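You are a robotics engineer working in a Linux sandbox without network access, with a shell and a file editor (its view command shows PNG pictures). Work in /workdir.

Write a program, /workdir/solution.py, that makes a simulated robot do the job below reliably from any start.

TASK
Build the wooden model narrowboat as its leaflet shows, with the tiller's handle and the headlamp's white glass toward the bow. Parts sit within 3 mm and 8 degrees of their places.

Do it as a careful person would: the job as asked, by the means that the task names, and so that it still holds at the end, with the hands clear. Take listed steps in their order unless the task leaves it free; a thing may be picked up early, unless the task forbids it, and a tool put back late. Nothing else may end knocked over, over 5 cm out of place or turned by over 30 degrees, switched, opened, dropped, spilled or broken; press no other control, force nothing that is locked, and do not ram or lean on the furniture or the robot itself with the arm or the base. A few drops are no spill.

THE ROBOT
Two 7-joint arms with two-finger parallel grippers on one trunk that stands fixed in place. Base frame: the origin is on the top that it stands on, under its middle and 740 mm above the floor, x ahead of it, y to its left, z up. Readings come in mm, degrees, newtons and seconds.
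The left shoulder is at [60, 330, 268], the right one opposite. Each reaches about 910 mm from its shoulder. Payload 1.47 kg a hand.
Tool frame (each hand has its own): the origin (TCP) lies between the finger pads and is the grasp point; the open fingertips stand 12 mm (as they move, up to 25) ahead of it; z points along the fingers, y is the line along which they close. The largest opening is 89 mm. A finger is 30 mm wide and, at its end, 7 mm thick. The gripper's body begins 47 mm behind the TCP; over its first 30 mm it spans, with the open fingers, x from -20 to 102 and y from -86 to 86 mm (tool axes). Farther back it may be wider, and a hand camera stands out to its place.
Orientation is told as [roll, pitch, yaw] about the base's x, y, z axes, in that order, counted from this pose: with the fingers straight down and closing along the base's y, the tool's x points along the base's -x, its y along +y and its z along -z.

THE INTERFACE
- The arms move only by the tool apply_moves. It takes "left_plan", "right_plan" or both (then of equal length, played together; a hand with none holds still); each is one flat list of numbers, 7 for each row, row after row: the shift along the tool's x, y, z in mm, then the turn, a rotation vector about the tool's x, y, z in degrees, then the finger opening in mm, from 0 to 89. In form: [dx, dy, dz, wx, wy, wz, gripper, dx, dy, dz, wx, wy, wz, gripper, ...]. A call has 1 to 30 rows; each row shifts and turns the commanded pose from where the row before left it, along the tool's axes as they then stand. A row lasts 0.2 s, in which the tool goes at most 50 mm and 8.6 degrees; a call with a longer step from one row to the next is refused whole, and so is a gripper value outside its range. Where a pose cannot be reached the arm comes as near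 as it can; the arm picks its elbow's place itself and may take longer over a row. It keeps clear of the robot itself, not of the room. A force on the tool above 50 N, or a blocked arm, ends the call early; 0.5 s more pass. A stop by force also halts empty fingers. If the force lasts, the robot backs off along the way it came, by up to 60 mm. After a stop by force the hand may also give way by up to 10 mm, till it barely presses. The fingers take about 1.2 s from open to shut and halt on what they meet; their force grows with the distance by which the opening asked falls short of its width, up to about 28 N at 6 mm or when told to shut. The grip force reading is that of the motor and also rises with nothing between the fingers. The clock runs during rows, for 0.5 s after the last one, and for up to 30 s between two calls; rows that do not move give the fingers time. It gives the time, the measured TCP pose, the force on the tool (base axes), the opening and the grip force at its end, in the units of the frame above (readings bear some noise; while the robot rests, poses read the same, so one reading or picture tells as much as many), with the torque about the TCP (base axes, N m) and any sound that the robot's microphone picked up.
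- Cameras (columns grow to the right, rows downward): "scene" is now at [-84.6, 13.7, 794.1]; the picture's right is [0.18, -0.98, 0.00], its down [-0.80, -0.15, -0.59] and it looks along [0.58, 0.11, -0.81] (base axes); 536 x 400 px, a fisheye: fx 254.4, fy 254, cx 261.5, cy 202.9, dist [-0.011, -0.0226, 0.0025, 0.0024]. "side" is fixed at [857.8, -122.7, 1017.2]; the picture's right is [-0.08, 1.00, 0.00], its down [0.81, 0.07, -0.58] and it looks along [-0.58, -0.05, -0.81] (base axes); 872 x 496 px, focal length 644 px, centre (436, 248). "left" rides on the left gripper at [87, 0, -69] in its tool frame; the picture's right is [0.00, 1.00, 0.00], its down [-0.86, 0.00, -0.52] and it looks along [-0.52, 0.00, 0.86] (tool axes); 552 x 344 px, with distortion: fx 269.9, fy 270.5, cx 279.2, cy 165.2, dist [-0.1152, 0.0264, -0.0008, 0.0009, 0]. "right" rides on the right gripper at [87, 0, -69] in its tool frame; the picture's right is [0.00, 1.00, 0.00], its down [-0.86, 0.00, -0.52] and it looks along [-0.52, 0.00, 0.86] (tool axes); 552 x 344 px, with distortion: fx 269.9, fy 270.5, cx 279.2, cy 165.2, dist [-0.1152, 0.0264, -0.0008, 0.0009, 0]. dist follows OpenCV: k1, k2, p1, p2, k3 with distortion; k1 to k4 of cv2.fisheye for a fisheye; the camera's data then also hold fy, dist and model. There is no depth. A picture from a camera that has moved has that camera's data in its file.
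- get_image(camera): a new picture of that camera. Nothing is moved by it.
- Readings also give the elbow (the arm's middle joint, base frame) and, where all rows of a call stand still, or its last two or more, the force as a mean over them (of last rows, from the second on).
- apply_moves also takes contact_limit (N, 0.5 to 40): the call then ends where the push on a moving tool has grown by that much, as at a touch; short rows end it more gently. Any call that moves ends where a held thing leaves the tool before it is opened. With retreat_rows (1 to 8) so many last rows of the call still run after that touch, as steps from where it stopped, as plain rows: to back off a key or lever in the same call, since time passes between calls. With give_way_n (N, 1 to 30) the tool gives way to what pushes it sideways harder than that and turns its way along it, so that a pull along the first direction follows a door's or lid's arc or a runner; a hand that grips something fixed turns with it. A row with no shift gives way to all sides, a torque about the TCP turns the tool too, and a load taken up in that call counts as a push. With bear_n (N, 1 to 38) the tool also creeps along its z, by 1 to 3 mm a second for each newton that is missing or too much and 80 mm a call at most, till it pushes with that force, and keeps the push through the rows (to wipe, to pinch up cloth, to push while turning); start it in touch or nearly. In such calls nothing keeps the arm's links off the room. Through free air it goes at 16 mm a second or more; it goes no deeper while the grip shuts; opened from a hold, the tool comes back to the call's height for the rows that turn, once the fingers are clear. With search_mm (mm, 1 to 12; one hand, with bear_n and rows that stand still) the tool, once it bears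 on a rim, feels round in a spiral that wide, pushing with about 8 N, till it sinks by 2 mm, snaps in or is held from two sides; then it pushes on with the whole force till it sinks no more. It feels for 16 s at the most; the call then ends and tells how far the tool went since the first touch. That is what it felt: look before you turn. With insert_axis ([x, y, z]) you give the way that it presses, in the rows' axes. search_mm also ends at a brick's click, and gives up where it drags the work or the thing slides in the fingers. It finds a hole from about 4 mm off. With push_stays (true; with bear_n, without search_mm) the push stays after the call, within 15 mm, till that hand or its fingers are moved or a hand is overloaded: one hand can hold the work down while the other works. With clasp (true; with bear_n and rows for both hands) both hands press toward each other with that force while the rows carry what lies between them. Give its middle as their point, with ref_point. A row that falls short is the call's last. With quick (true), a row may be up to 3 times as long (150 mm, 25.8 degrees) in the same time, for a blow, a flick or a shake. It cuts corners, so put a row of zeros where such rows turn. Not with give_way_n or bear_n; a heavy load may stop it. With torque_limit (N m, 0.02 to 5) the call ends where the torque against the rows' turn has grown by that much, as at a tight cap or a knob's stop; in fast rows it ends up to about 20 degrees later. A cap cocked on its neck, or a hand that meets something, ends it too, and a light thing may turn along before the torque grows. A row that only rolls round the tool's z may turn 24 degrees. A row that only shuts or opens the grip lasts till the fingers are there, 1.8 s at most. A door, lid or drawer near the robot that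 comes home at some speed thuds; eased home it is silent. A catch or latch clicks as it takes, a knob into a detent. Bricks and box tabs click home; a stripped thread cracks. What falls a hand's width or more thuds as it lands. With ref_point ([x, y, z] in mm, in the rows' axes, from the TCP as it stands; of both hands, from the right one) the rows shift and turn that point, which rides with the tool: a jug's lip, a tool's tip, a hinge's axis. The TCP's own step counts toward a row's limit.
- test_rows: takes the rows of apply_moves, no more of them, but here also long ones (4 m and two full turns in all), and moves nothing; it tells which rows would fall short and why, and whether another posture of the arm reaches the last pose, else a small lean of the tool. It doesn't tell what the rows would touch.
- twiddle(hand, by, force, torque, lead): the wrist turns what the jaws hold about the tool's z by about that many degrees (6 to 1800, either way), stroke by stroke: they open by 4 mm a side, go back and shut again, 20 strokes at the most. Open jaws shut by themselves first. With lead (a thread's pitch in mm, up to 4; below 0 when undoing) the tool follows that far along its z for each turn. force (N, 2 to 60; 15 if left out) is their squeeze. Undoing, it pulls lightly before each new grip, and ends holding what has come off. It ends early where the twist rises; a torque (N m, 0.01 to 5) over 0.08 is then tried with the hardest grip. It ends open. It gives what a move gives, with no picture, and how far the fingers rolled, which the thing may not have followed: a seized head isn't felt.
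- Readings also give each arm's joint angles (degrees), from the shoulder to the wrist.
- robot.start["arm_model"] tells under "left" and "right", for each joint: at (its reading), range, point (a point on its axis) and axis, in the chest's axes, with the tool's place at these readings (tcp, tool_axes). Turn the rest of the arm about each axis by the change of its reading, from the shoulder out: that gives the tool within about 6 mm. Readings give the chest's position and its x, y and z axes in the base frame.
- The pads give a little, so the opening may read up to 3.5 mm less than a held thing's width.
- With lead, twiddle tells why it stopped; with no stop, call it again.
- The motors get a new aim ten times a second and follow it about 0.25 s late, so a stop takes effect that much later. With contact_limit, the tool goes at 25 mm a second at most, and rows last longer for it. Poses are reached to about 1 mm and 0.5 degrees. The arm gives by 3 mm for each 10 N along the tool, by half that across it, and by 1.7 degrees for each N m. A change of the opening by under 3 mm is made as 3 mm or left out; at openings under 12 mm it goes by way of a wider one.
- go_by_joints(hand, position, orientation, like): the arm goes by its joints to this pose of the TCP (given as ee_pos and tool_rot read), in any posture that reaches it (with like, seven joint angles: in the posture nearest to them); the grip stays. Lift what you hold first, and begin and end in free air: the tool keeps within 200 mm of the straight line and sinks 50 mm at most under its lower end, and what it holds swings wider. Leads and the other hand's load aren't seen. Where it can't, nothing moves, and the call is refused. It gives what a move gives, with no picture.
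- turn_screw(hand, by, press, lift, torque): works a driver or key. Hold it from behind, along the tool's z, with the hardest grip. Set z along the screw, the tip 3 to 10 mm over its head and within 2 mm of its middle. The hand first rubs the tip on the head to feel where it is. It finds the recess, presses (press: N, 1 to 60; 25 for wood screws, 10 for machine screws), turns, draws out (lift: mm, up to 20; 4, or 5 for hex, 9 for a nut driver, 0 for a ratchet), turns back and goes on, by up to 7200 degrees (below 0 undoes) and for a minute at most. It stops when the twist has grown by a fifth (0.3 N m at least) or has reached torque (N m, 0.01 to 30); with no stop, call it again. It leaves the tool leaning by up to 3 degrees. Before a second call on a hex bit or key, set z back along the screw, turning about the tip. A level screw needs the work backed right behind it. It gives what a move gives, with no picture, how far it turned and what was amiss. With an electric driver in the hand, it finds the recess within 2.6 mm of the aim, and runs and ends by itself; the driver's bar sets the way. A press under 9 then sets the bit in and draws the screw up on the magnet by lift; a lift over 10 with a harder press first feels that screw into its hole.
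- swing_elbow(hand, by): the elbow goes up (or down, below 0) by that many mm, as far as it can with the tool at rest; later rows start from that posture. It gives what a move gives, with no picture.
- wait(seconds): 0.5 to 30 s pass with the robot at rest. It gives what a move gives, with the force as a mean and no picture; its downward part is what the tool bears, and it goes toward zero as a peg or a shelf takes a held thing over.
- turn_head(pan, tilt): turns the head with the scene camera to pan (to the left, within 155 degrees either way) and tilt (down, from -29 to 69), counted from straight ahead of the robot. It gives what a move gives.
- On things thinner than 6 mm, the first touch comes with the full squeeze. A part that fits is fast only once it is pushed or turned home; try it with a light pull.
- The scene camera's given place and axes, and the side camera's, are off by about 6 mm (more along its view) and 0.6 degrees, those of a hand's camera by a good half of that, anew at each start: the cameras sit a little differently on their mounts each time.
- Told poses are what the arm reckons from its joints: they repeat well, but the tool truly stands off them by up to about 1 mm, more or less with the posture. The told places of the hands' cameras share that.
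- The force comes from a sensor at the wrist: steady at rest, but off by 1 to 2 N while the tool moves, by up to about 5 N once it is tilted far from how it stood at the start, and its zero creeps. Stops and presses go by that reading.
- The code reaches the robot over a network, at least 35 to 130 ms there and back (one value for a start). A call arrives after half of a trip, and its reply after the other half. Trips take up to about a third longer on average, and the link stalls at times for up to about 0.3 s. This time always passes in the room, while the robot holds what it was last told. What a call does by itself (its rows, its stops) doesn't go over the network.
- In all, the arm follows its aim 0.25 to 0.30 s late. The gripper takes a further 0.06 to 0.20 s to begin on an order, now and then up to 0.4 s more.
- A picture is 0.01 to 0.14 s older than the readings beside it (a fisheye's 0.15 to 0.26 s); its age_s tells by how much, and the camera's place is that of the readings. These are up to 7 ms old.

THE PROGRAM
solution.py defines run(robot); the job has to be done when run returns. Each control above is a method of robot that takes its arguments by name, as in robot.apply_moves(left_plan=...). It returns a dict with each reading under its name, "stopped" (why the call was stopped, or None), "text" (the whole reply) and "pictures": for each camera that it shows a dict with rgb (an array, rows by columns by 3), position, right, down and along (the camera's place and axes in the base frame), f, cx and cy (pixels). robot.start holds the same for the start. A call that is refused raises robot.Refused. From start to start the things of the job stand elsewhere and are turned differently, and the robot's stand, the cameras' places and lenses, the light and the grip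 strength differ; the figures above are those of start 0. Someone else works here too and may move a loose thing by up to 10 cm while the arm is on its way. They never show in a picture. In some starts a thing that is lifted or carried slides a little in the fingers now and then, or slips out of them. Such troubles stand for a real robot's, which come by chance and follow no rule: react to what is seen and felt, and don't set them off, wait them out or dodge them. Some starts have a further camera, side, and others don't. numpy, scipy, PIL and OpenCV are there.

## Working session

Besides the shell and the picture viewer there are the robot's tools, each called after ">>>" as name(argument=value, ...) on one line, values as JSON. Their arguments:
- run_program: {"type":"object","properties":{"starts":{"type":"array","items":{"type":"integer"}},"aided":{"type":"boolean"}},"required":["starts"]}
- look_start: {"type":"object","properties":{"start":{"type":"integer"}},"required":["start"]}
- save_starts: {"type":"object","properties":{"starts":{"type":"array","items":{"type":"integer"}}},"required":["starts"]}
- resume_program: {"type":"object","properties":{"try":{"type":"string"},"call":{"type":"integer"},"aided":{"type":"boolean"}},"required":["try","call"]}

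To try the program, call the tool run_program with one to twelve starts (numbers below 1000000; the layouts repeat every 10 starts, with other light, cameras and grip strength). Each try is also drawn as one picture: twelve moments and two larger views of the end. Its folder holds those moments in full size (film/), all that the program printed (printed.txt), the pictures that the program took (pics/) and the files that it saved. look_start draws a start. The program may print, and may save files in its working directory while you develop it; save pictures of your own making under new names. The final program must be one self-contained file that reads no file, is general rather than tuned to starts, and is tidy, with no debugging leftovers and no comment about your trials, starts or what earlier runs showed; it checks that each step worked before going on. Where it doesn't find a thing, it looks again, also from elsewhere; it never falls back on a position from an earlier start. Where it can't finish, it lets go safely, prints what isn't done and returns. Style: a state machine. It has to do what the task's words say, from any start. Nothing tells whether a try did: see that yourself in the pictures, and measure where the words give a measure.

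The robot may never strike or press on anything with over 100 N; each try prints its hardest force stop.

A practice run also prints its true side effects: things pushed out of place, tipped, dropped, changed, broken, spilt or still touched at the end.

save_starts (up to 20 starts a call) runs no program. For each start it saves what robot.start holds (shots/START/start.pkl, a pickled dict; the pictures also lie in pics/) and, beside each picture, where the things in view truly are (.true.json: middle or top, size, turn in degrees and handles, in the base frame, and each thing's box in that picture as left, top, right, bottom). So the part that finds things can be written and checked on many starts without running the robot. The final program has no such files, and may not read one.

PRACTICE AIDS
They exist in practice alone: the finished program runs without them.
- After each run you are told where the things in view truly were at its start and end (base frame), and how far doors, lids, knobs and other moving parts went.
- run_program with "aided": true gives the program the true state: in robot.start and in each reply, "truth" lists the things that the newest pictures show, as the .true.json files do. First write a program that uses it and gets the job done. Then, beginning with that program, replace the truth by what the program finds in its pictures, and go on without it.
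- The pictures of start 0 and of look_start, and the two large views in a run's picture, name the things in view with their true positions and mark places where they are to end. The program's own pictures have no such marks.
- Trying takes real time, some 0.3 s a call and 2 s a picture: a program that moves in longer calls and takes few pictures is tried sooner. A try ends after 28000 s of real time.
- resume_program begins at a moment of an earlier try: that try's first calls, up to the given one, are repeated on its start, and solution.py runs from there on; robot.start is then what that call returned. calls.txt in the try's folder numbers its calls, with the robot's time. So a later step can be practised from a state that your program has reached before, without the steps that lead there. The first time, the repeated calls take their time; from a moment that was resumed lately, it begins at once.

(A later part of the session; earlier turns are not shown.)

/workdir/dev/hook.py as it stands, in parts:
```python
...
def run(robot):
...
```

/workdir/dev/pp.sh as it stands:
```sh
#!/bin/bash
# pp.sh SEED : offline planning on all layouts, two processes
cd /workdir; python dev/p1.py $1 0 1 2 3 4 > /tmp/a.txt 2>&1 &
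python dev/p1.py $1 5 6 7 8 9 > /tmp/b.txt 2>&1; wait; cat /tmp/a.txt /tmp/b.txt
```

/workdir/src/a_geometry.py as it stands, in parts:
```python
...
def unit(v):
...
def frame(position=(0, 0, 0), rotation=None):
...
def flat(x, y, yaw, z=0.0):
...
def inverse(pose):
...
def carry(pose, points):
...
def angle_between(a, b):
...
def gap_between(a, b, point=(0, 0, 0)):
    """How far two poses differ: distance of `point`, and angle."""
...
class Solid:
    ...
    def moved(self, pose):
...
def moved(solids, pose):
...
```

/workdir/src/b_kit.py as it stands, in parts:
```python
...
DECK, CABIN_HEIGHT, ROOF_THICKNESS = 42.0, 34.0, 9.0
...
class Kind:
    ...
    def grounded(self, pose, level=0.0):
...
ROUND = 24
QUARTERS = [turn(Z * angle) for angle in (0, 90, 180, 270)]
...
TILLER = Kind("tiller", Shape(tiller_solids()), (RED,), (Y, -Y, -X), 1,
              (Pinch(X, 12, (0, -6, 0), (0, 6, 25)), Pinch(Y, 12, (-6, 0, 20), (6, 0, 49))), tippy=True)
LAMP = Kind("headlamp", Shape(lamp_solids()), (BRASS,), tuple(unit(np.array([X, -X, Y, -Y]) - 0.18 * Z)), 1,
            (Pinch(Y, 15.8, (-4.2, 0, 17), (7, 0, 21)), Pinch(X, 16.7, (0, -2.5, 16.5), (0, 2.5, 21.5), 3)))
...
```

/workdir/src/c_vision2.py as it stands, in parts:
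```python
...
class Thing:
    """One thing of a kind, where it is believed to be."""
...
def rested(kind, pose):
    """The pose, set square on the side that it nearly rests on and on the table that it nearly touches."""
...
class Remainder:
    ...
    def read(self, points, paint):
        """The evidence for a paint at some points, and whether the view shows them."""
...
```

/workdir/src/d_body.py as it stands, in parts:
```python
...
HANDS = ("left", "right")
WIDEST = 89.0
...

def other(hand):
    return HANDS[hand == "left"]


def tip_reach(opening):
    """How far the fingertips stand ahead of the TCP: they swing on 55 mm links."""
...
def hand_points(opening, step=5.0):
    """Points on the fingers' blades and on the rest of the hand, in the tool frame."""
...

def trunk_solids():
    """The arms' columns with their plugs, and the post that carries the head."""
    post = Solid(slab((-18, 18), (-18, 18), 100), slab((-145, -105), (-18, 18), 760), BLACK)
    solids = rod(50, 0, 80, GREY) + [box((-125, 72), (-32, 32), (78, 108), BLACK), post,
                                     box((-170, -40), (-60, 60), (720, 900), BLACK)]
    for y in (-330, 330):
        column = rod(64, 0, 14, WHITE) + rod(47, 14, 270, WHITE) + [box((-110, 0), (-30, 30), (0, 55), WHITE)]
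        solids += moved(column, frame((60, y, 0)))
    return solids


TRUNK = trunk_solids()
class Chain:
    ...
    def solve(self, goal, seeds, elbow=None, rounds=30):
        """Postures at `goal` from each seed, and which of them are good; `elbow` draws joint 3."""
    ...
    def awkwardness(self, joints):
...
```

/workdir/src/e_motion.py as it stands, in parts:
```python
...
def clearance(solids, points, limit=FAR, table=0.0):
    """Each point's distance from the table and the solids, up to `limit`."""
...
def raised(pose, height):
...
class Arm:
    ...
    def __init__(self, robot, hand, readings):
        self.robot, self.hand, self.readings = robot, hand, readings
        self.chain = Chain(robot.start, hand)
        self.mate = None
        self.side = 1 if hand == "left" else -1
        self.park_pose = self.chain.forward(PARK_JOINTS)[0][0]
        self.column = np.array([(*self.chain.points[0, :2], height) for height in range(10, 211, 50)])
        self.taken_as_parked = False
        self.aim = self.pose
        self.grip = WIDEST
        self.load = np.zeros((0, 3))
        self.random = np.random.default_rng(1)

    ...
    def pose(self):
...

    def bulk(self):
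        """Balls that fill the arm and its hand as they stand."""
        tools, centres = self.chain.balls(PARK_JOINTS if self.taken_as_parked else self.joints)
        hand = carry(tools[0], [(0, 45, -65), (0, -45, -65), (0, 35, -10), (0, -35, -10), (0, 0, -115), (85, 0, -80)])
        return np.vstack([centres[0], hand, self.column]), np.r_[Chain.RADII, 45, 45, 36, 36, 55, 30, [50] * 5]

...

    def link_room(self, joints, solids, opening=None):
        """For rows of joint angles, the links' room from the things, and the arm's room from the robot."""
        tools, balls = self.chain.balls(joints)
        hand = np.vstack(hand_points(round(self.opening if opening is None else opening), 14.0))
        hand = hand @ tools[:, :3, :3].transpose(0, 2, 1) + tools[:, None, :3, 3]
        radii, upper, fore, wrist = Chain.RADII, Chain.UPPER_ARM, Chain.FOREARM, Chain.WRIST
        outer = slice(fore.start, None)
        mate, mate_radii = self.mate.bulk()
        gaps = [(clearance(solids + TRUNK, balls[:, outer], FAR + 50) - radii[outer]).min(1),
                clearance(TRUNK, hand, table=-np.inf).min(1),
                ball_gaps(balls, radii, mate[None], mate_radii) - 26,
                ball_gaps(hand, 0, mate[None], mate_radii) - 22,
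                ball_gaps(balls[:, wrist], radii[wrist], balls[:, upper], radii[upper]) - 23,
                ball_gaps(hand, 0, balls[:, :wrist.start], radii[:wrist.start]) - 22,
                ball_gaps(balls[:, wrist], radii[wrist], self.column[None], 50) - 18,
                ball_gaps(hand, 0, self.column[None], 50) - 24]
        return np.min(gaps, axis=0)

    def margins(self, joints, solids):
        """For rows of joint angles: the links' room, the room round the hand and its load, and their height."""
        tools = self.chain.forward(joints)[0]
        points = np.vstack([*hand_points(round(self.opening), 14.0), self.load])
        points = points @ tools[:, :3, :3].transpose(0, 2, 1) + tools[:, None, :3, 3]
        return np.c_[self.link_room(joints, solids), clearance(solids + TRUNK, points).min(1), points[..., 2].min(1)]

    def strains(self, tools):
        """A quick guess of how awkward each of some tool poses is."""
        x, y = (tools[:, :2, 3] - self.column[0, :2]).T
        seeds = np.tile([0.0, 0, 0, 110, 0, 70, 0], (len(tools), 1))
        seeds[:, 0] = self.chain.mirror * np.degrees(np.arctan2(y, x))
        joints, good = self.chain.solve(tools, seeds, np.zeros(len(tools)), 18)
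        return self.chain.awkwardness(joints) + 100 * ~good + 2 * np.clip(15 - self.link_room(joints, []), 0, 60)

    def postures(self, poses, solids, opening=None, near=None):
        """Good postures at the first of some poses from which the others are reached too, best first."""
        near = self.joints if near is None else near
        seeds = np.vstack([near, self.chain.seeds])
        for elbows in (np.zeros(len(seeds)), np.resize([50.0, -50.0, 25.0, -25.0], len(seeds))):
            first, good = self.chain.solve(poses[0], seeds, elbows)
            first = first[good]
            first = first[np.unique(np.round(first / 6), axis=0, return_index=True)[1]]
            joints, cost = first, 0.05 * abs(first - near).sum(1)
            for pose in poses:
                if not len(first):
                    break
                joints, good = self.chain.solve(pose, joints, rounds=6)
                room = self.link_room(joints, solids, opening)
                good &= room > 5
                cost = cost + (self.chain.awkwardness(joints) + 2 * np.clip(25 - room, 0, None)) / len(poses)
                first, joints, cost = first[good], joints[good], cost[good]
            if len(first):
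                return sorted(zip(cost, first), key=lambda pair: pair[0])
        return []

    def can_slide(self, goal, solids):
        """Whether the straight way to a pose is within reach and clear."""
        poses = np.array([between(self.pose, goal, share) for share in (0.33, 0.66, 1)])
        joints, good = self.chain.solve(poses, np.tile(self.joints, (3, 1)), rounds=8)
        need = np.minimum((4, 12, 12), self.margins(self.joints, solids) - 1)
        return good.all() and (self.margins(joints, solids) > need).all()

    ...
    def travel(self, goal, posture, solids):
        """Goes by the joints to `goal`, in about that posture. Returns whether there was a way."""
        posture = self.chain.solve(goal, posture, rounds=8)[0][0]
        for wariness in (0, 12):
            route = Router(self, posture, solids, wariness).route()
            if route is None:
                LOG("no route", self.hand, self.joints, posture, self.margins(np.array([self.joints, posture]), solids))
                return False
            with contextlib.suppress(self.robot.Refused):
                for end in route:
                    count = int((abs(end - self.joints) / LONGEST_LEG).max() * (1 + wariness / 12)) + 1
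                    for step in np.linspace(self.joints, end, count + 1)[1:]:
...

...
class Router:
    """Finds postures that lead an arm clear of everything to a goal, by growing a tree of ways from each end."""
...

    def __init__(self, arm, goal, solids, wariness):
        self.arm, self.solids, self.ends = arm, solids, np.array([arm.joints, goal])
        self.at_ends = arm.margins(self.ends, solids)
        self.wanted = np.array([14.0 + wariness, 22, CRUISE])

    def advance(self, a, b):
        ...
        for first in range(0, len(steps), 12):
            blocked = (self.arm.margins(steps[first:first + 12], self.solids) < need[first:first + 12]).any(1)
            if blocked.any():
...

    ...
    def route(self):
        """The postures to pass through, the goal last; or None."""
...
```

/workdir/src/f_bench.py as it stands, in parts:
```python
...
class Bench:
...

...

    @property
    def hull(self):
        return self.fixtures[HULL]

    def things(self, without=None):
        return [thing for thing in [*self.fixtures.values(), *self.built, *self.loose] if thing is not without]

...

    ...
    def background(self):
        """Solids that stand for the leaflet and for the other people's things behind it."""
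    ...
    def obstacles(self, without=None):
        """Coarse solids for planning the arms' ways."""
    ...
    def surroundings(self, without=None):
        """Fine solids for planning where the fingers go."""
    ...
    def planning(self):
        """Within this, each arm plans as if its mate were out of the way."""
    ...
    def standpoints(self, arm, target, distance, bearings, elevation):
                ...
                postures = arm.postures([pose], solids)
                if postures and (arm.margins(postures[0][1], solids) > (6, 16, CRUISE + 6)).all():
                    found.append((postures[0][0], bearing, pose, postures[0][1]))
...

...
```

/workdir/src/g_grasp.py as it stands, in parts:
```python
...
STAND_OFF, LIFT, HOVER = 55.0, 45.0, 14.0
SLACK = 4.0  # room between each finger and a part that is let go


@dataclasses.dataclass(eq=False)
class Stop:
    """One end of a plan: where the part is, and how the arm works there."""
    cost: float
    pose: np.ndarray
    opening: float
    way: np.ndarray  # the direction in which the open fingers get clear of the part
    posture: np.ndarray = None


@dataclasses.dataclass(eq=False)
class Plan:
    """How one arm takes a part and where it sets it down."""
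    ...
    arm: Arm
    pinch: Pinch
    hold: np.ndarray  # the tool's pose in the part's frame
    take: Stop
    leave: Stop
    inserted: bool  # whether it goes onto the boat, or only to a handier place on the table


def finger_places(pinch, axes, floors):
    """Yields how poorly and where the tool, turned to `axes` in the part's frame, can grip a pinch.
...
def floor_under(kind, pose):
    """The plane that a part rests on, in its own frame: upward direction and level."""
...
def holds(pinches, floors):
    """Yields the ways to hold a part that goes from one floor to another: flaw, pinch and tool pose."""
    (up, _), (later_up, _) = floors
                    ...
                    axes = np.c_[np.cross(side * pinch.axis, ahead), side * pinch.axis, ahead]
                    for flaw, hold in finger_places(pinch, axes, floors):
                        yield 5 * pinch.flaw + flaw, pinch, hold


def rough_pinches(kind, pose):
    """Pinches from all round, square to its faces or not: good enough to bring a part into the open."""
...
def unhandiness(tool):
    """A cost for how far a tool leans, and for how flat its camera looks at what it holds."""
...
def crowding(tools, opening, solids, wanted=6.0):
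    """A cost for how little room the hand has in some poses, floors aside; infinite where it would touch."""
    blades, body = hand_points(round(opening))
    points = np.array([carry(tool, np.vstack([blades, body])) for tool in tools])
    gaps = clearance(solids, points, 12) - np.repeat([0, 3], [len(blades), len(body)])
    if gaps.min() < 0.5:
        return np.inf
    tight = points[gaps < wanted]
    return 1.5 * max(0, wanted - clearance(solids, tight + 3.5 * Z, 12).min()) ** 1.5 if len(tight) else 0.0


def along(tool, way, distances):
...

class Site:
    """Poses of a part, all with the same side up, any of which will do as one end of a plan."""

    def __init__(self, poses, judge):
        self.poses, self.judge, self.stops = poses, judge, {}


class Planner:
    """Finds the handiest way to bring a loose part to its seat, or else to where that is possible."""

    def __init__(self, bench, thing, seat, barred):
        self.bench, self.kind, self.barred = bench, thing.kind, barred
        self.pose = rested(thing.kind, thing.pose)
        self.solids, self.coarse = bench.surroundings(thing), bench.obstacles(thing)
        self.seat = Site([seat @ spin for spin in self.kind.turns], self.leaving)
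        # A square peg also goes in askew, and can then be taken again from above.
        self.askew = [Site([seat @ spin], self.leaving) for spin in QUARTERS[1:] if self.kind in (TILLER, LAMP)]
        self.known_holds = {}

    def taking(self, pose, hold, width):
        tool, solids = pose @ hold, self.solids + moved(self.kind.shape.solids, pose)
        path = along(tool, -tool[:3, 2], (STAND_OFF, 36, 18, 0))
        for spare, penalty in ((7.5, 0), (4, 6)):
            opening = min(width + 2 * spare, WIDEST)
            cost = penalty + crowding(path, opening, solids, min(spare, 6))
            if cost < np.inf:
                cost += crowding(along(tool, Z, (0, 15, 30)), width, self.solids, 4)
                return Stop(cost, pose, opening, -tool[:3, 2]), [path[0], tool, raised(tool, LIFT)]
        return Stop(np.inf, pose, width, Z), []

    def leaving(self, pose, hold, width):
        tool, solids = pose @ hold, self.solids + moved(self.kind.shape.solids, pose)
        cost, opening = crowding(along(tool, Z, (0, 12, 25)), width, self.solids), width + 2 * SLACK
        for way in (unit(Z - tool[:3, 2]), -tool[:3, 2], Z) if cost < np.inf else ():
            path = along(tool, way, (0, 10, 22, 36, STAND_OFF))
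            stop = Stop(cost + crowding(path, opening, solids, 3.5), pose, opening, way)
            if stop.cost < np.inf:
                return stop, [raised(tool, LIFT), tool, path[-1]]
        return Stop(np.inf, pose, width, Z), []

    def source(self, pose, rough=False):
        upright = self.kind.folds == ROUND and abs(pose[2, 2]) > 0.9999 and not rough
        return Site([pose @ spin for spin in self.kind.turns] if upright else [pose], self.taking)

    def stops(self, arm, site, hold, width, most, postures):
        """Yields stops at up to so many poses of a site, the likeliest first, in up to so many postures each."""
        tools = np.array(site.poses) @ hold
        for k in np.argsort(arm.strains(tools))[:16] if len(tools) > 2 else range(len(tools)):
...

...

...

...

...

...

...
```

```bash
cd /workdir && V=1 ONLY=chi python dev/p1.py 0 0 | cut -c1-250; cat > dev/prof.py <<'E'
import cProfile,pstats,sys,os
os.environ['ONLY']=sys.argv[1]; sys.argv=['p1.py','0',sys.argv[2]]
cProfile.run(open('/workdir/dev/p1.py').read(),'/tmp/prof'); s=pstats.Stats('/tmp/prof'); s.sort_stats('cumtime').print_stats('src',14)
E
python dev/prof.py til 1 | cut -c1-130 | grep -v "^$"
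```

```text
   LOG no route right [ -29.19    5.1    -0.17  139.85    0.02   35.06 -149.39] [144.2   58.35 -49.54 102.37 -26.34  95.77 130.94] [[ 60.    39.4   45.  ]
 [  7.25  29.5  112.  ]]
0 chim r68 0/90 NOCARRY 2+6s
1 till l24 0/0 DET[ 442 -275] 49+1s|till r86 60/30 1+3s
Thu Dec 24 17:14:49 2026    /tmp/prof
         18307076 function calls (18283676 primitive calls) in 56.457 seconds
   Ordered by: cumulative time
   List reduced from 2438 to 169 due to restriction <'src'>
   List reduced from 169 to 14 due to restriction <14>
   ncalls  tottime  percall  cumtime  percall filename:lineno(function)
        2    0.000    0.000   50.756   25.378 /workdir/src/g_grasp.py:268(plan)
       48    0.062    0.001   50.519    1.052 /workdir/src/g_grasp.py:180(best)
       14    0.000    0.000   49.820    3.559 /workdir/src/g_grasp.py:198(onto_boat)
     2331    0.082    0.000   49.765    0.021 /workdir/src/g_grasp.py:158(stops)
        1    0.000    0.000   40.975   40.975 /workdir/src/g_grasp.py:235(detour)
     2203    0.067    0.000   38.669    0.018 /workdir/src/g_grasp.py:133(taking)
     4552    0.200    0.000   33.710    0.007 /workdir/src/g_grasp.py:99(crowding)
     7210   12.672    0.002   33.612    0.005 /workdir/src/e_motion.py:16(clearance)
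      187    0.028    0.000    9.848    0.053 /workdir/src/e_motion.py:124(postures)
      672    2.052    0.003    9.292    0.014 /workdir/src/d_body.py:111(solve)
    16922    0.057    0.000    6.167    0.000 /workdir/src/a_geometry.py:101(moved)
     2407    0.014    0.000    6.145    0.003 /workdir/src/a_geometry.py:155(moved)
    17234    0.584    0.000    6.006    0.000 /workdir/src/a_geometry.py:88(__init__)
        5    0.001    0.000    4.067    0.813 /workdir/src/e_motion.py:205(travel)
```

```bash
cd /workdir && python - <<'E'
p='src/g_grasp.py'; s=open(p).read()
s=s.replace('''    points = np.array([carry(tool, np.vstack([blades, body])) for tool in tools])
    gaps = clearance(solids, points, 12) - np.repeat([0, 3], [len(blades), len(body)])
    if gaps.min() < 0.5:
        return np.inf
    tight = points[gaps < wanted]
''','''    hand, spare, tight = np.vstack([blades, body]), np.repeat([0, 3], [len(blades), len(body)]), []
    for tool in tools:
        points = carry(tool, hand)
        gaps = points[:, 2] - spare
        if gaps.min() < 0.5 or (gaps := clearance(solids, points, 9) - spare).min() < 0.5:
            return np.inf
        tight.append(points[gaps < wanted])
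    tight = np.vstack(tight)
''')
s=s.replace("clearance(solids, tight + 3.5 * Z, 12)","clearance(solids, tight + 3.5 * Z, 9)")
s=s.replace("""        path = along(tool, -tool[:3, 2], (STAND_OFF, 36, 18, 0))
""","""        path = along(tool, -tool[:3, 2], (0, 18, 36, STAND_OFF))
""").replace("[path[0], tool, raised(tool, LIFT)]","[path[-1], tool, raised(tool, LIFT)]")
s=s.replace('''    def __init__(self, poses, judge):
        self.poses, self.judge, self.stops = poses, judge, {}
''','''    def __init__(self, shape, poses, judge):
        self.poses, self.stops = poses, {}
        solids = functools.cache(lambda k: moved(shape.solids, poses[k]))
        self.judge = functools.cache(lambda k, hold: judge(poses[k], solids(k), hold))
''')
s=s.replace('''@dataclasses.dataclass(eq=False)
class Stop:''','''@dataclasses.dataclass(eq=False)
class Hold:
    """A way to hold a part."""
    flaw: float
    pinch: Pinch
    tool: np.ndarray  # the tool's pose in the part's frame


@dataclasses.dataclass(eq=False)
class Stop:''')
s=s.replace("""    pinch: Pinch
    hold: np.ndarray  # the tool's pose in the part's frame
    take: Stop
    leave: Stop
    inserted: bool  # whether it goes onto the boat, or only to a handier place on the table
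""",'''    hold: Hold
    take: Stop
    leave: Stop

    @property
    def inserted(self):
        """Whether the part goes onto the boat, and not only to a handier place on the table."""
        return self.leave.pose[2, 3] > DECK - 5

    def tool(self, stop):
        return stop.pose @ self.hold.tool
''')
s=s.replace("Yields the ways to hold a part that goes from one floor to another: flaw, pinch and tool pose.","Yields the ways to hold a part that goes from one floor to another.")
s=s.replace("""                    for flaw, hold in finger_places(pinch, axes, floors):
                        yield 5 * pinch.flaw + flaw, pinch, hold
""","""                    for flaw, tool in finger_places(pinch, axes, floors):
                        yield Hold(5 * pinch.flaw + flaw, pinch, tool)
""")
a=s.index("class Planner:")
s=s[:a]+'''class Planner:
    """Finds the handiest way to bring a loose part to its seat, or else to where that is possible."""

    def __init__(self, bench, thing, seat, barred):
        self.bench, self.kind, self.barred = bench, thing.kind, barred
        self.pose = rested(thing.kind, thing.pose)
        self.solids, self.coarse = bench.surroundings(thing), bench.obstacles(thing)
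        self.seat = self.target([seat @ spin for spin in self.kind.turns])
        # A square peg also goes in askew, and its part can then be taken again from above.
        self.askew = [self.target([seat @ spin]) for spin in QUARTERS[1:] if self.kind in (TILLER, LAMP)]
        self.reseating = functools.cache(lambda site: self.best(self.source(site.poses[0]), self.seat, patience=1))
        self.known_holds = {}

    def taking(self, pose, own, hold):
        """The Stop for taking the part, whose solids are `own`, and the tool poses that it needs; or None."""
        tool, width = pose @ hold.tool, hold.pinch.width
        path = along(tool, -tool[:3, 2], (0, 18, 36, STAND_OFF))
        for spare, penalty in ((7.5, 0), (4, 6)):
            opening = min(width + 2 * spare, WIDEST)
            cost = penalty + crowding(path, opening, self.solids + own, min(spare, 6))
            if cost < np.inf and (cost := cost + crowding(along(tool, Z, (0, 15, 30)), width, self.solids, 4)) < np.inf:
                return Stop(cost, pose, opening, -tool[:3, 2]), [path[-1], tool, raised(tool, LIFT)]
        return None

    def leaving(self, pose, own, hold):
        """The same for setting the part down."""
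        tool, opening = pose @ hold.tool, hold.pinch.width + 2 * SLACK
        cost = crowding(along(tool, Z, (0, 12, 25)), hold.pinch.width, self.solids)
        for way in (unit(Z - tool[:3, 2]), -tool[:3, 2], Z) if cost < np.inf else ():
            path = along(tool, way, (0, 10, 22, 36, STAND_OFF))
            stop = Stop(cost + crowding(path, opening, self.solids + own, 3.5), pose, opening, way)
            if stop.cost < np.inf:
                return stop, [raised(tool, LIFT), tool, path[-1]]
        return None

    def alike(self, pose):
        """The pose, and the others that an upright round part cannot be told from."""
        upright = self.kind.folds == ROUND and abs(pose[2, 2]) > 0.9999
        return [pose @ spin for spin in self.kind.turns] if upright else [pose]

    def source(self, pose, rough=False):
        return Site(self.kind.shape, [pose] if rough else self.alike(pose), self.taking)

    def target(self, poses):
        return Site(self.kind.shape, poses, self.leaving)

    def stops(self, arm, site, hold, most, postures):
        """Yields stops at up to so many poses of a site, the likeliest first, in up to so many postures each."""
        tools, tries = np.array(site.poses) @ hold.tool, most + 8
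        for k in np.argsort(arm.strains(tools)) if len(tools) > 2 else range(len(tools)):
            barred = any(who is arm and max(gap_between(tools[k], other)) < 8 for who, other in self.barred)
            if most and tries and not barred and site.judge(k, hold):
                stop, path = site.judge(k, hold)
                found = arm.postures(path, self.coarse, stop.opening)[:postures]
                most, tries = most - bool(found), tries - 1
                for cost, posture in found:
                    yield dataclasses.replace(stop, cost=stop.cost + 0.25 * cost, posture=posture)

    def options(self, source, target, pinches):
        """The holds for going from one site to another, each with its least cost, cheapest first."""
        start, end = source.poses[0], target.poses[0]
        floors = floor_under(self.kind, start), floor_under(self.kind, end)
        key = len(pinches), tuple(np.hstack([*floors[0], *floors[1]]).round(2))
        if key not in self.known_holds:
            self.known_holds[key] = list(holds(pinches, floors))
        options = [(hold.flaw + unhandiness(start @ hold.tool) + unhandiness(end @ hold.tool), hold)
                   for hold in self.known_holds[key]]
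        return sorted((option for option in options if option[0] < np.inf), key=lambda option: option[0])

    def best(self, source, target, pinches=None, patience=4):
        """The best plan from one site to another, or None."""
        plans = []
        for least, hold in self.options(source, target, pinches or self.kind.pinches):
            if len(plans) >= patience or any(plan.cost < least + 10 for plan in plans):
                break
            for arm in self.bench.arms:
                key = arm, hold
                for site in source, target:
                    if key not in site.stops and all(end.stops.get(key, True) for end in (source, target)):
                        site.stops[key] = cheapest(self.stops(arm, site, hold, 2, 1))
                take, leave = source.stops.get(key), target.stops.get(key)
                if take and leave:
                    cost = least + take.cost + leave.cost + 2 * (arm is not self.bench.active)
                    plans.append(Plan(cost, arm, hold, take, leave))
        return cheapest(plans)

    def onto_boat(self, pose, patience):
        """The best plan from a pose to the seat, or failing that askew into it; or None."""
        source = self.source(pose)
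        plan = self.best(source, self.seat, patience=patience)
        if plan or pose[2, 2] > 0.99:
            return plan
        return cheapest(dataclasses.replace(plan, cost=plan.cost + REGRASP + self.reseating(site).cost)
                        for site in self.askew
                        if self.reseating(site) and (plan := self.best(source, site, patience=patience)))

    def clearings(self):
        """Open places on the table, the roomiest and handiest first."""
        spots = np.mgrid[120:481:15, -315:316:15, 8:9].reshape(3, -1).T.astype(float)
        room = np.minimum(clearance(self.coarse + TRUNK, spots, 150, -np.inf),
                          clearance(self.bench.background(), spots + 70 * Z, 150, -np.inf))
        columns = np.min([np.linalg.norm(spots - arm.column[0], axis=1) for arm in self.bench.arms], axis=0)
        distance = np.linalg.norm(spots - self.pose[:3, 3], axis=1)
        worth = np.minimum(room, 110) + 0.4 * np.minimum(columns, 290) - 0.03 * distance
        worth[room < self.kind.shape.radius + 14] = -np.inf
        for _ in range(4):
            if worth.max() > -np.inf:
                spot = spots[worth.argmax()]
                yield spot * [1, 1, 0]
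                worth[np.linalg.norm(spots - spot, axis=1) < 110] = -np.inf

    def shifts(self):
        """Yields ways to put the part down elsewhere: its site now, the pinches, and the side that it comes to."""
        kind, sides = self.kind, [Thing(self.kind, rest).pose for rest in self.kind.stands]
        tilts = [min(angle_between(carry(spin, side[2, :3]), self.pose[2, :3]) for spin in kind.turns)
                 for side in sides]
        same = kind.grounded(self.pose) if min(tilts) < 1 else sides[np.argmin(tilts)]
        source = self.source(self.pose)
        yield source, kind.pinches, same
        yield from ((source, kind.pinches, side) for side, tilt in zip(sides, tilts) if tilt > min(tilts))
        yield self.source(self.pose, rough=True), list(rough_pinches(kind, self.pose)), same

    def detour(self):
        """A plan that brings the part to where it can be seated from, or at least into the open; or None."""
        fallback = None
        for source, pinches, side in self.shifts():
            side = frame(-carry(side, self.kind.shape.centre) * [1, 1, 0]) @ side
            for spot in self.clearings():
                poses = [flat(*spot[:2], heading) @ side for heading in range(0, 360, 30)]
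                plan = self.best(source, self.target(poses), pinches, 1)
                if not plan:
                    continue
                fallback = fallback or dataclasses.replace(plan, cost=np.inf)
                sequels = [(sequel.cost, pose) for pose in poses if (sequel := self.onto_boat(pose, 1))]
                for more in (12, 60) if sequels else ():
                    least = min(cost for cost, _ in sequels)
                    handy = self.target([pose for cost, pose in sequels if cost < least + more])
                    if plan := self.best(source, handy, pinches):
                        return dataclasses.replace(plan, cost=plan.cost + REGRASP + least)
        return fallback

    def shorten(self, plan):
        """Chooses the plan's ends so that the part is carried a short way. Returns whether there is a way."""
        arm, hold = plan.arm, plan.hold
        sites = (self.source(plan.take.pose, hold.pinch.rough),
                 self.target([plan.leave.pose @ spin for spin in self.kind.turns[:ROUND if plan.inserted else 1]]))
        ends = [[stop, *self.stops(arm, site, hold, 10, 3)] for stop, site in zip((plan.take, plan.leave), sites)]

        def effort(pair):
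            return pair[0].cost + pair[1].cost + 0.1 * Router.SWEEP @ abs(pair[0].posture - pair[1].posture)

        plan.take, plan.leave = min(itertools.product(*ends), key=effort)
        lifted = arm.chain.solve(raised(plan.tool(plan.take), LIFT), plan.take.posture, rounds=8)[0][0]
        hand = hand_outline(hold.pinch.width, carry(inverse(hold.tool), self.kind.shape.edge[::4]))
        return Router(arm, lifted, plan.leave.posture, self.coarse, hand).route() is not None

    def plan(self):
        with self.bench.planning():
            for _ in range(4):
                plan = self.onto_boat(self.pose, 4)
                if not plan or plan.cost > 130:
                    plan = cheapest([plan, self.detour()])
                if not plan or self.shorten(plan):
                    return plan
                self.barred.append((plan.arm, plan.tool(plan.leave)))
                for site in self.seat, *self.askew:
                    site.stops.clear()
        return None
'''
s=s.replace('''class Site:''','''def cheapest(choices):
    return min(filter(None, choices), key=lambda choice: choice.cost, default=None)


class Site:''')
s=s.replace("SLACK = 4.0 ","REGRASP = 15.0  # the cost of taking a part once more\nSLACK = 4.0 ")
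open(p,'w').write(s)

p='src/e_motion.py'; s=open(p).read()
s=s.replace('''    def link_room(self, joints, solids, opening=None):
        """For rows of joint angles, the links' room from the things, and the arm's room from the robot."""
        tools, balls = self.chain.balls(joints)
        hand = np.vstack(hand_points(round(self.opening if opening is None else opening), 14.0))
        hand = hand @ tools[:, :3, :3].transpose(0, 2, 1) + tools[:, None, :3, 3]
''','''    def link_room(self, joints, solids, outline):
        """For rows of joint angles, the links' room from the things, and the arm's room from the robot."""
        tools, balls = self.chain.balls(joints)
        hand = outline @ tools[:, :3, :3].transpose(0, 2, 1) + tools[:, None, :3, 3]
''')
s=s.replace('''    def margins(self, joints, solids):
''','''    def margins(self, joints, solids, outline):
''').replace('''        points = np.vstack([*hand_points(round(self.opening), 14.0), self.load])
        points = points @ tools[:, :3, :3].transpose(0, 2, 1) + tools[:, None, :3, 3]
        return np.c_[self.link_room(joints, solids), clearance(solids + TRUNK, points).min(1), points[..., 2].min(1)]
''','''        points = outline @ tools[:, :3, :3].transpose(0, 2, 1) + tools[:, None, :3, 3]
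        return np.c_[self.link_room(joints, solids, outline), clearance(solids, points).min(1), points[..., 2].min(1)]
''')
s=s.replace("""        return self.chain.awkwardness(joints) + 100 * ~good + 2 * np.clip(15 - self.link_room(joints, []), 0, 60)
""","""        room = self.link_room(joints, [], hand_outline(40))
        return self.chain.awkwardness(joints) + 100 * ~good + 2 * np.clip(15 - room, 0, 60)
""")
s=s.replace('''    def postures(self, poses, solids, opening=None, near=None):
        """Good postures at the first of some poses from which the others are reached too, best first."""
        near = self.joints if near is None else near
''','''    def postures(self, poses, solids, opening=None):
        """Good postures at the first of some poses from which the others are reached too, best first."""
        near, outline = self.joints, self.outline if opening is None else hand_outline(opening)
''').replace("room = self.link_room(joints, solids, opening)","room = self.link_room(joints, solids, outline)").replace("2 * np.clip(25 - room, 0, None)) / len(poses)","4 * np.clip(22 - room, 0, None)) / len(poses)")
s=s.replace("self.margins(self.joints, solids) - 1)","self.margins(self.joints, solids, self.outline) - 1)").replace("(self.margins(joints, solids) > need)","(self.margins(joints, solids, self.outline) > need)")
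s=s.replace("Router(self, posture, solids, wariness).route()","Router(self, self.joints, posture, solids, self.outline, wariness).route()").replace("self.margins(np.array([self.joints, posture]), solids))","self.margins(np.array([self.joints, posture]), solids, self.outline))")
s=s.replace('''    def __init__(self, arm, goal, solids, wariness):
        self.arm, self.solids, self.ends = arm, solids, np.array([arm.joints, goal])
        self.at_ends = arm.margins(self.ends, solids)
''','''    def __init__(self, arm, start, goal, solids, outline, wariness=0):
        self.arm, self.ends = arm, np.array([start, goal])
        self.margins = functools.partial(arm.margins, solids=solids, outline=outline)
        self.at_ends = self.margins(self.ends)
''').replace("(self.arm.margins(steps[first:first + 12], self.solids) <","(self.margins(steps[first:first + 12]) <")
s=s.replace('''    def bulk(self):''','''    @property
    def outline(self):
        return hand_outline(self.opening, self.load)

    def bulk(self):''').replace("self.load = np.zeros((0, 3))","self.load = ()")
open(p,'w').write(s)
p='src/d_body.py'; s=open(p).read()
s=s.replace('''def trunk_solids():''','''def hand_outline(opening, load=()):
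    """A few points that stand for the hand and what it carries, in the tool frame."""
    return np.vstack([*hand_points(round(opening), 14.0), np.reshape(load, (-1, 3))])


def trunk_solids():''')
s=s.replace('''def other(hand):
    return HANDS[hand == "left"]


''','')
open(p,'w').write(s)
p='src/f_bench.py'; s=open(p).read()
s=s.replace("arm.margins(postures[0][1], solids) >","arm.margins(postures[0][1], solids, arm.outline) >")
open(p,'w').write(s)
p='dev/p1.py'; s=open(p).read()
s=s.replace("p.hold)","p.hold.tool)").replace("@p.hold\n","@p.hold.tool\n").replace("p.pinch","p.hold.pinch")
open(p,'w').write(s)
E
time dev/pp.sh 0
```

```text
0 red  l21 0/0|blue l11 0/0|gree r27 0/0|roof r20 0/0|chim r63 0/90 NOCARRY 13+11s|wate r128 15/15 DET[315 204] NOAPPROACH 4+7s|wate r73 15/77|life r76 30/30 7+0s|vent r44 0/0|vent r41 0/0|till r145 15/15 DET[303 215] 6+0s|till r78 60/30|head l71 15/15 3+1s|bow  r57 15/15
1 red  l32 15/15|blue l20 0/0|gree l35 15/15|roof l24 0/0|chim l60 0/90 L5z280|wate l111 0/0 DET[ 459 -168]|wate r85 15/77 3+2s|life r63 0/0|vent r37 0/0|vent r98 60/60 18+0s|till r110 0/0 DET[ 442 -264] 7+0s|till l79 60/30 2+2s|head l24 0/0|bow  r91 30/30 7+0s
2 red  l43 15/15|blue l20 0/0|gree r24 0/0|roof r20 0/0|chim l138 15/15 DET[357 263] 4+1s|chim l55 0/90|wate l117 0/0 DET[342 246] 3+1s|wate l75 15/77|life r62 0/0 3+1s|vent r58 30/30 7+0s|vent r64 30/30 13+0s|till r108 0/0 DET[359 273] L4z440 8+2s|till r70 60/30|head r36 30/30|bow  r45 15/15
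3 red  r31 0/0|blue l22 0/0|gree l13 0/0 L5z313|roof l23 0/0|chim l73 0/90|wate r77 15/77 L4z283|life l72 0/0 5+1s|vent l37 0/0|vent l37 0/0|till r126 15/75 ASKEW|till r20 0/0|head l31 0/0|bow  l42 15/15
4 red  l24 0/0|blue l20 0/0|gree r22 0/0|roof r20 0/0|chim r110 0/0 DET[359 329]|chim r61 0/90 L8z500 3+4s|wate r77 15/77|life l83 0/0|vent l39 0/0|vent l37 0/0|till r111 0/0 DET[ 501 -291] 7+0s|till l78 60/30 L4z272 2+2s|head l20 0/0|bow  r110 30/30 4+0s
5 red  l33 15/15|blue l21 0/0|gree l38 15/15|roof l22 0/0|chim l63 0/90 L6z283 2+2s|wate l93 15/77|life l56 0/0|vent r45 0/0 L3z279 4+1s|vent r48 0/0|till r105 0/0 DET[ 481 -164] L3z274 5+1s|till l77 60/30 L4z272|head l20 0/0|bow  l33 0/0
6 red  r37 15/15|blue r18 15/15|gree r15 0/0|roof r20 0/0|chim r89 15/75 4+0s|wate r68 15/77 L3z283|life r164 15/15 DETR[348 285] L4z335 7+1s|life r64 0/50|vent r40 0/0 L4z286|vent r64 30/30 13+0s|till r109 0/0 DET[353 263] 6+0s|till l81 60/30|head r47 30/30|bow  r44 15/15
7 red  l27 15/15|blue l12 0/0|gree r54 30/30|roof r23 0/0|chim r113 0/0 DET[347 329]|chim r66 0/90 7+2s|wate l98 15/77 2+4s|life r61 0/0|vent r36 0/0|vent l47 0/0 3+1s|till r113 0/0 DET[ 406 -297] 6+0s|till r73 60/30 L6z161|head r41 15/15 2+2s|bow  r52 15/15
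8 red  r22 0/0 L4z271|blue l33 0/0|gree l32 15/15|roof l28 0/0|chim r131 0/0 DET[ 451 -317] 5+1s|chim r68 15/75 L4z274|wate r73 15/77|life l79 15/15 5+1s|vent r45 0/0|vent l75 45/45 13+1s|till r164 45/45 DET[ 478 -334] 9+0s|till l83 60/30 L4z274|head l90 30/30 4+0s|bow  l34 0/0
9 red  r22 0/0|blue r27 15/15 L3z316|gree r13 0/0|roof r20 0/0|chim l91 15/75 3+1s|wate r76 15/77|life r64 0/0|vent r37 0/0|vent r44 0/0|till l166 45/45 DET[369 294] L5z342 11+2s|till l71 60/30|head l36 15/15|bow  r74 15/15 5+1s
real	4m25.422s
user	7m55.936s
sys	0m19.647s
```

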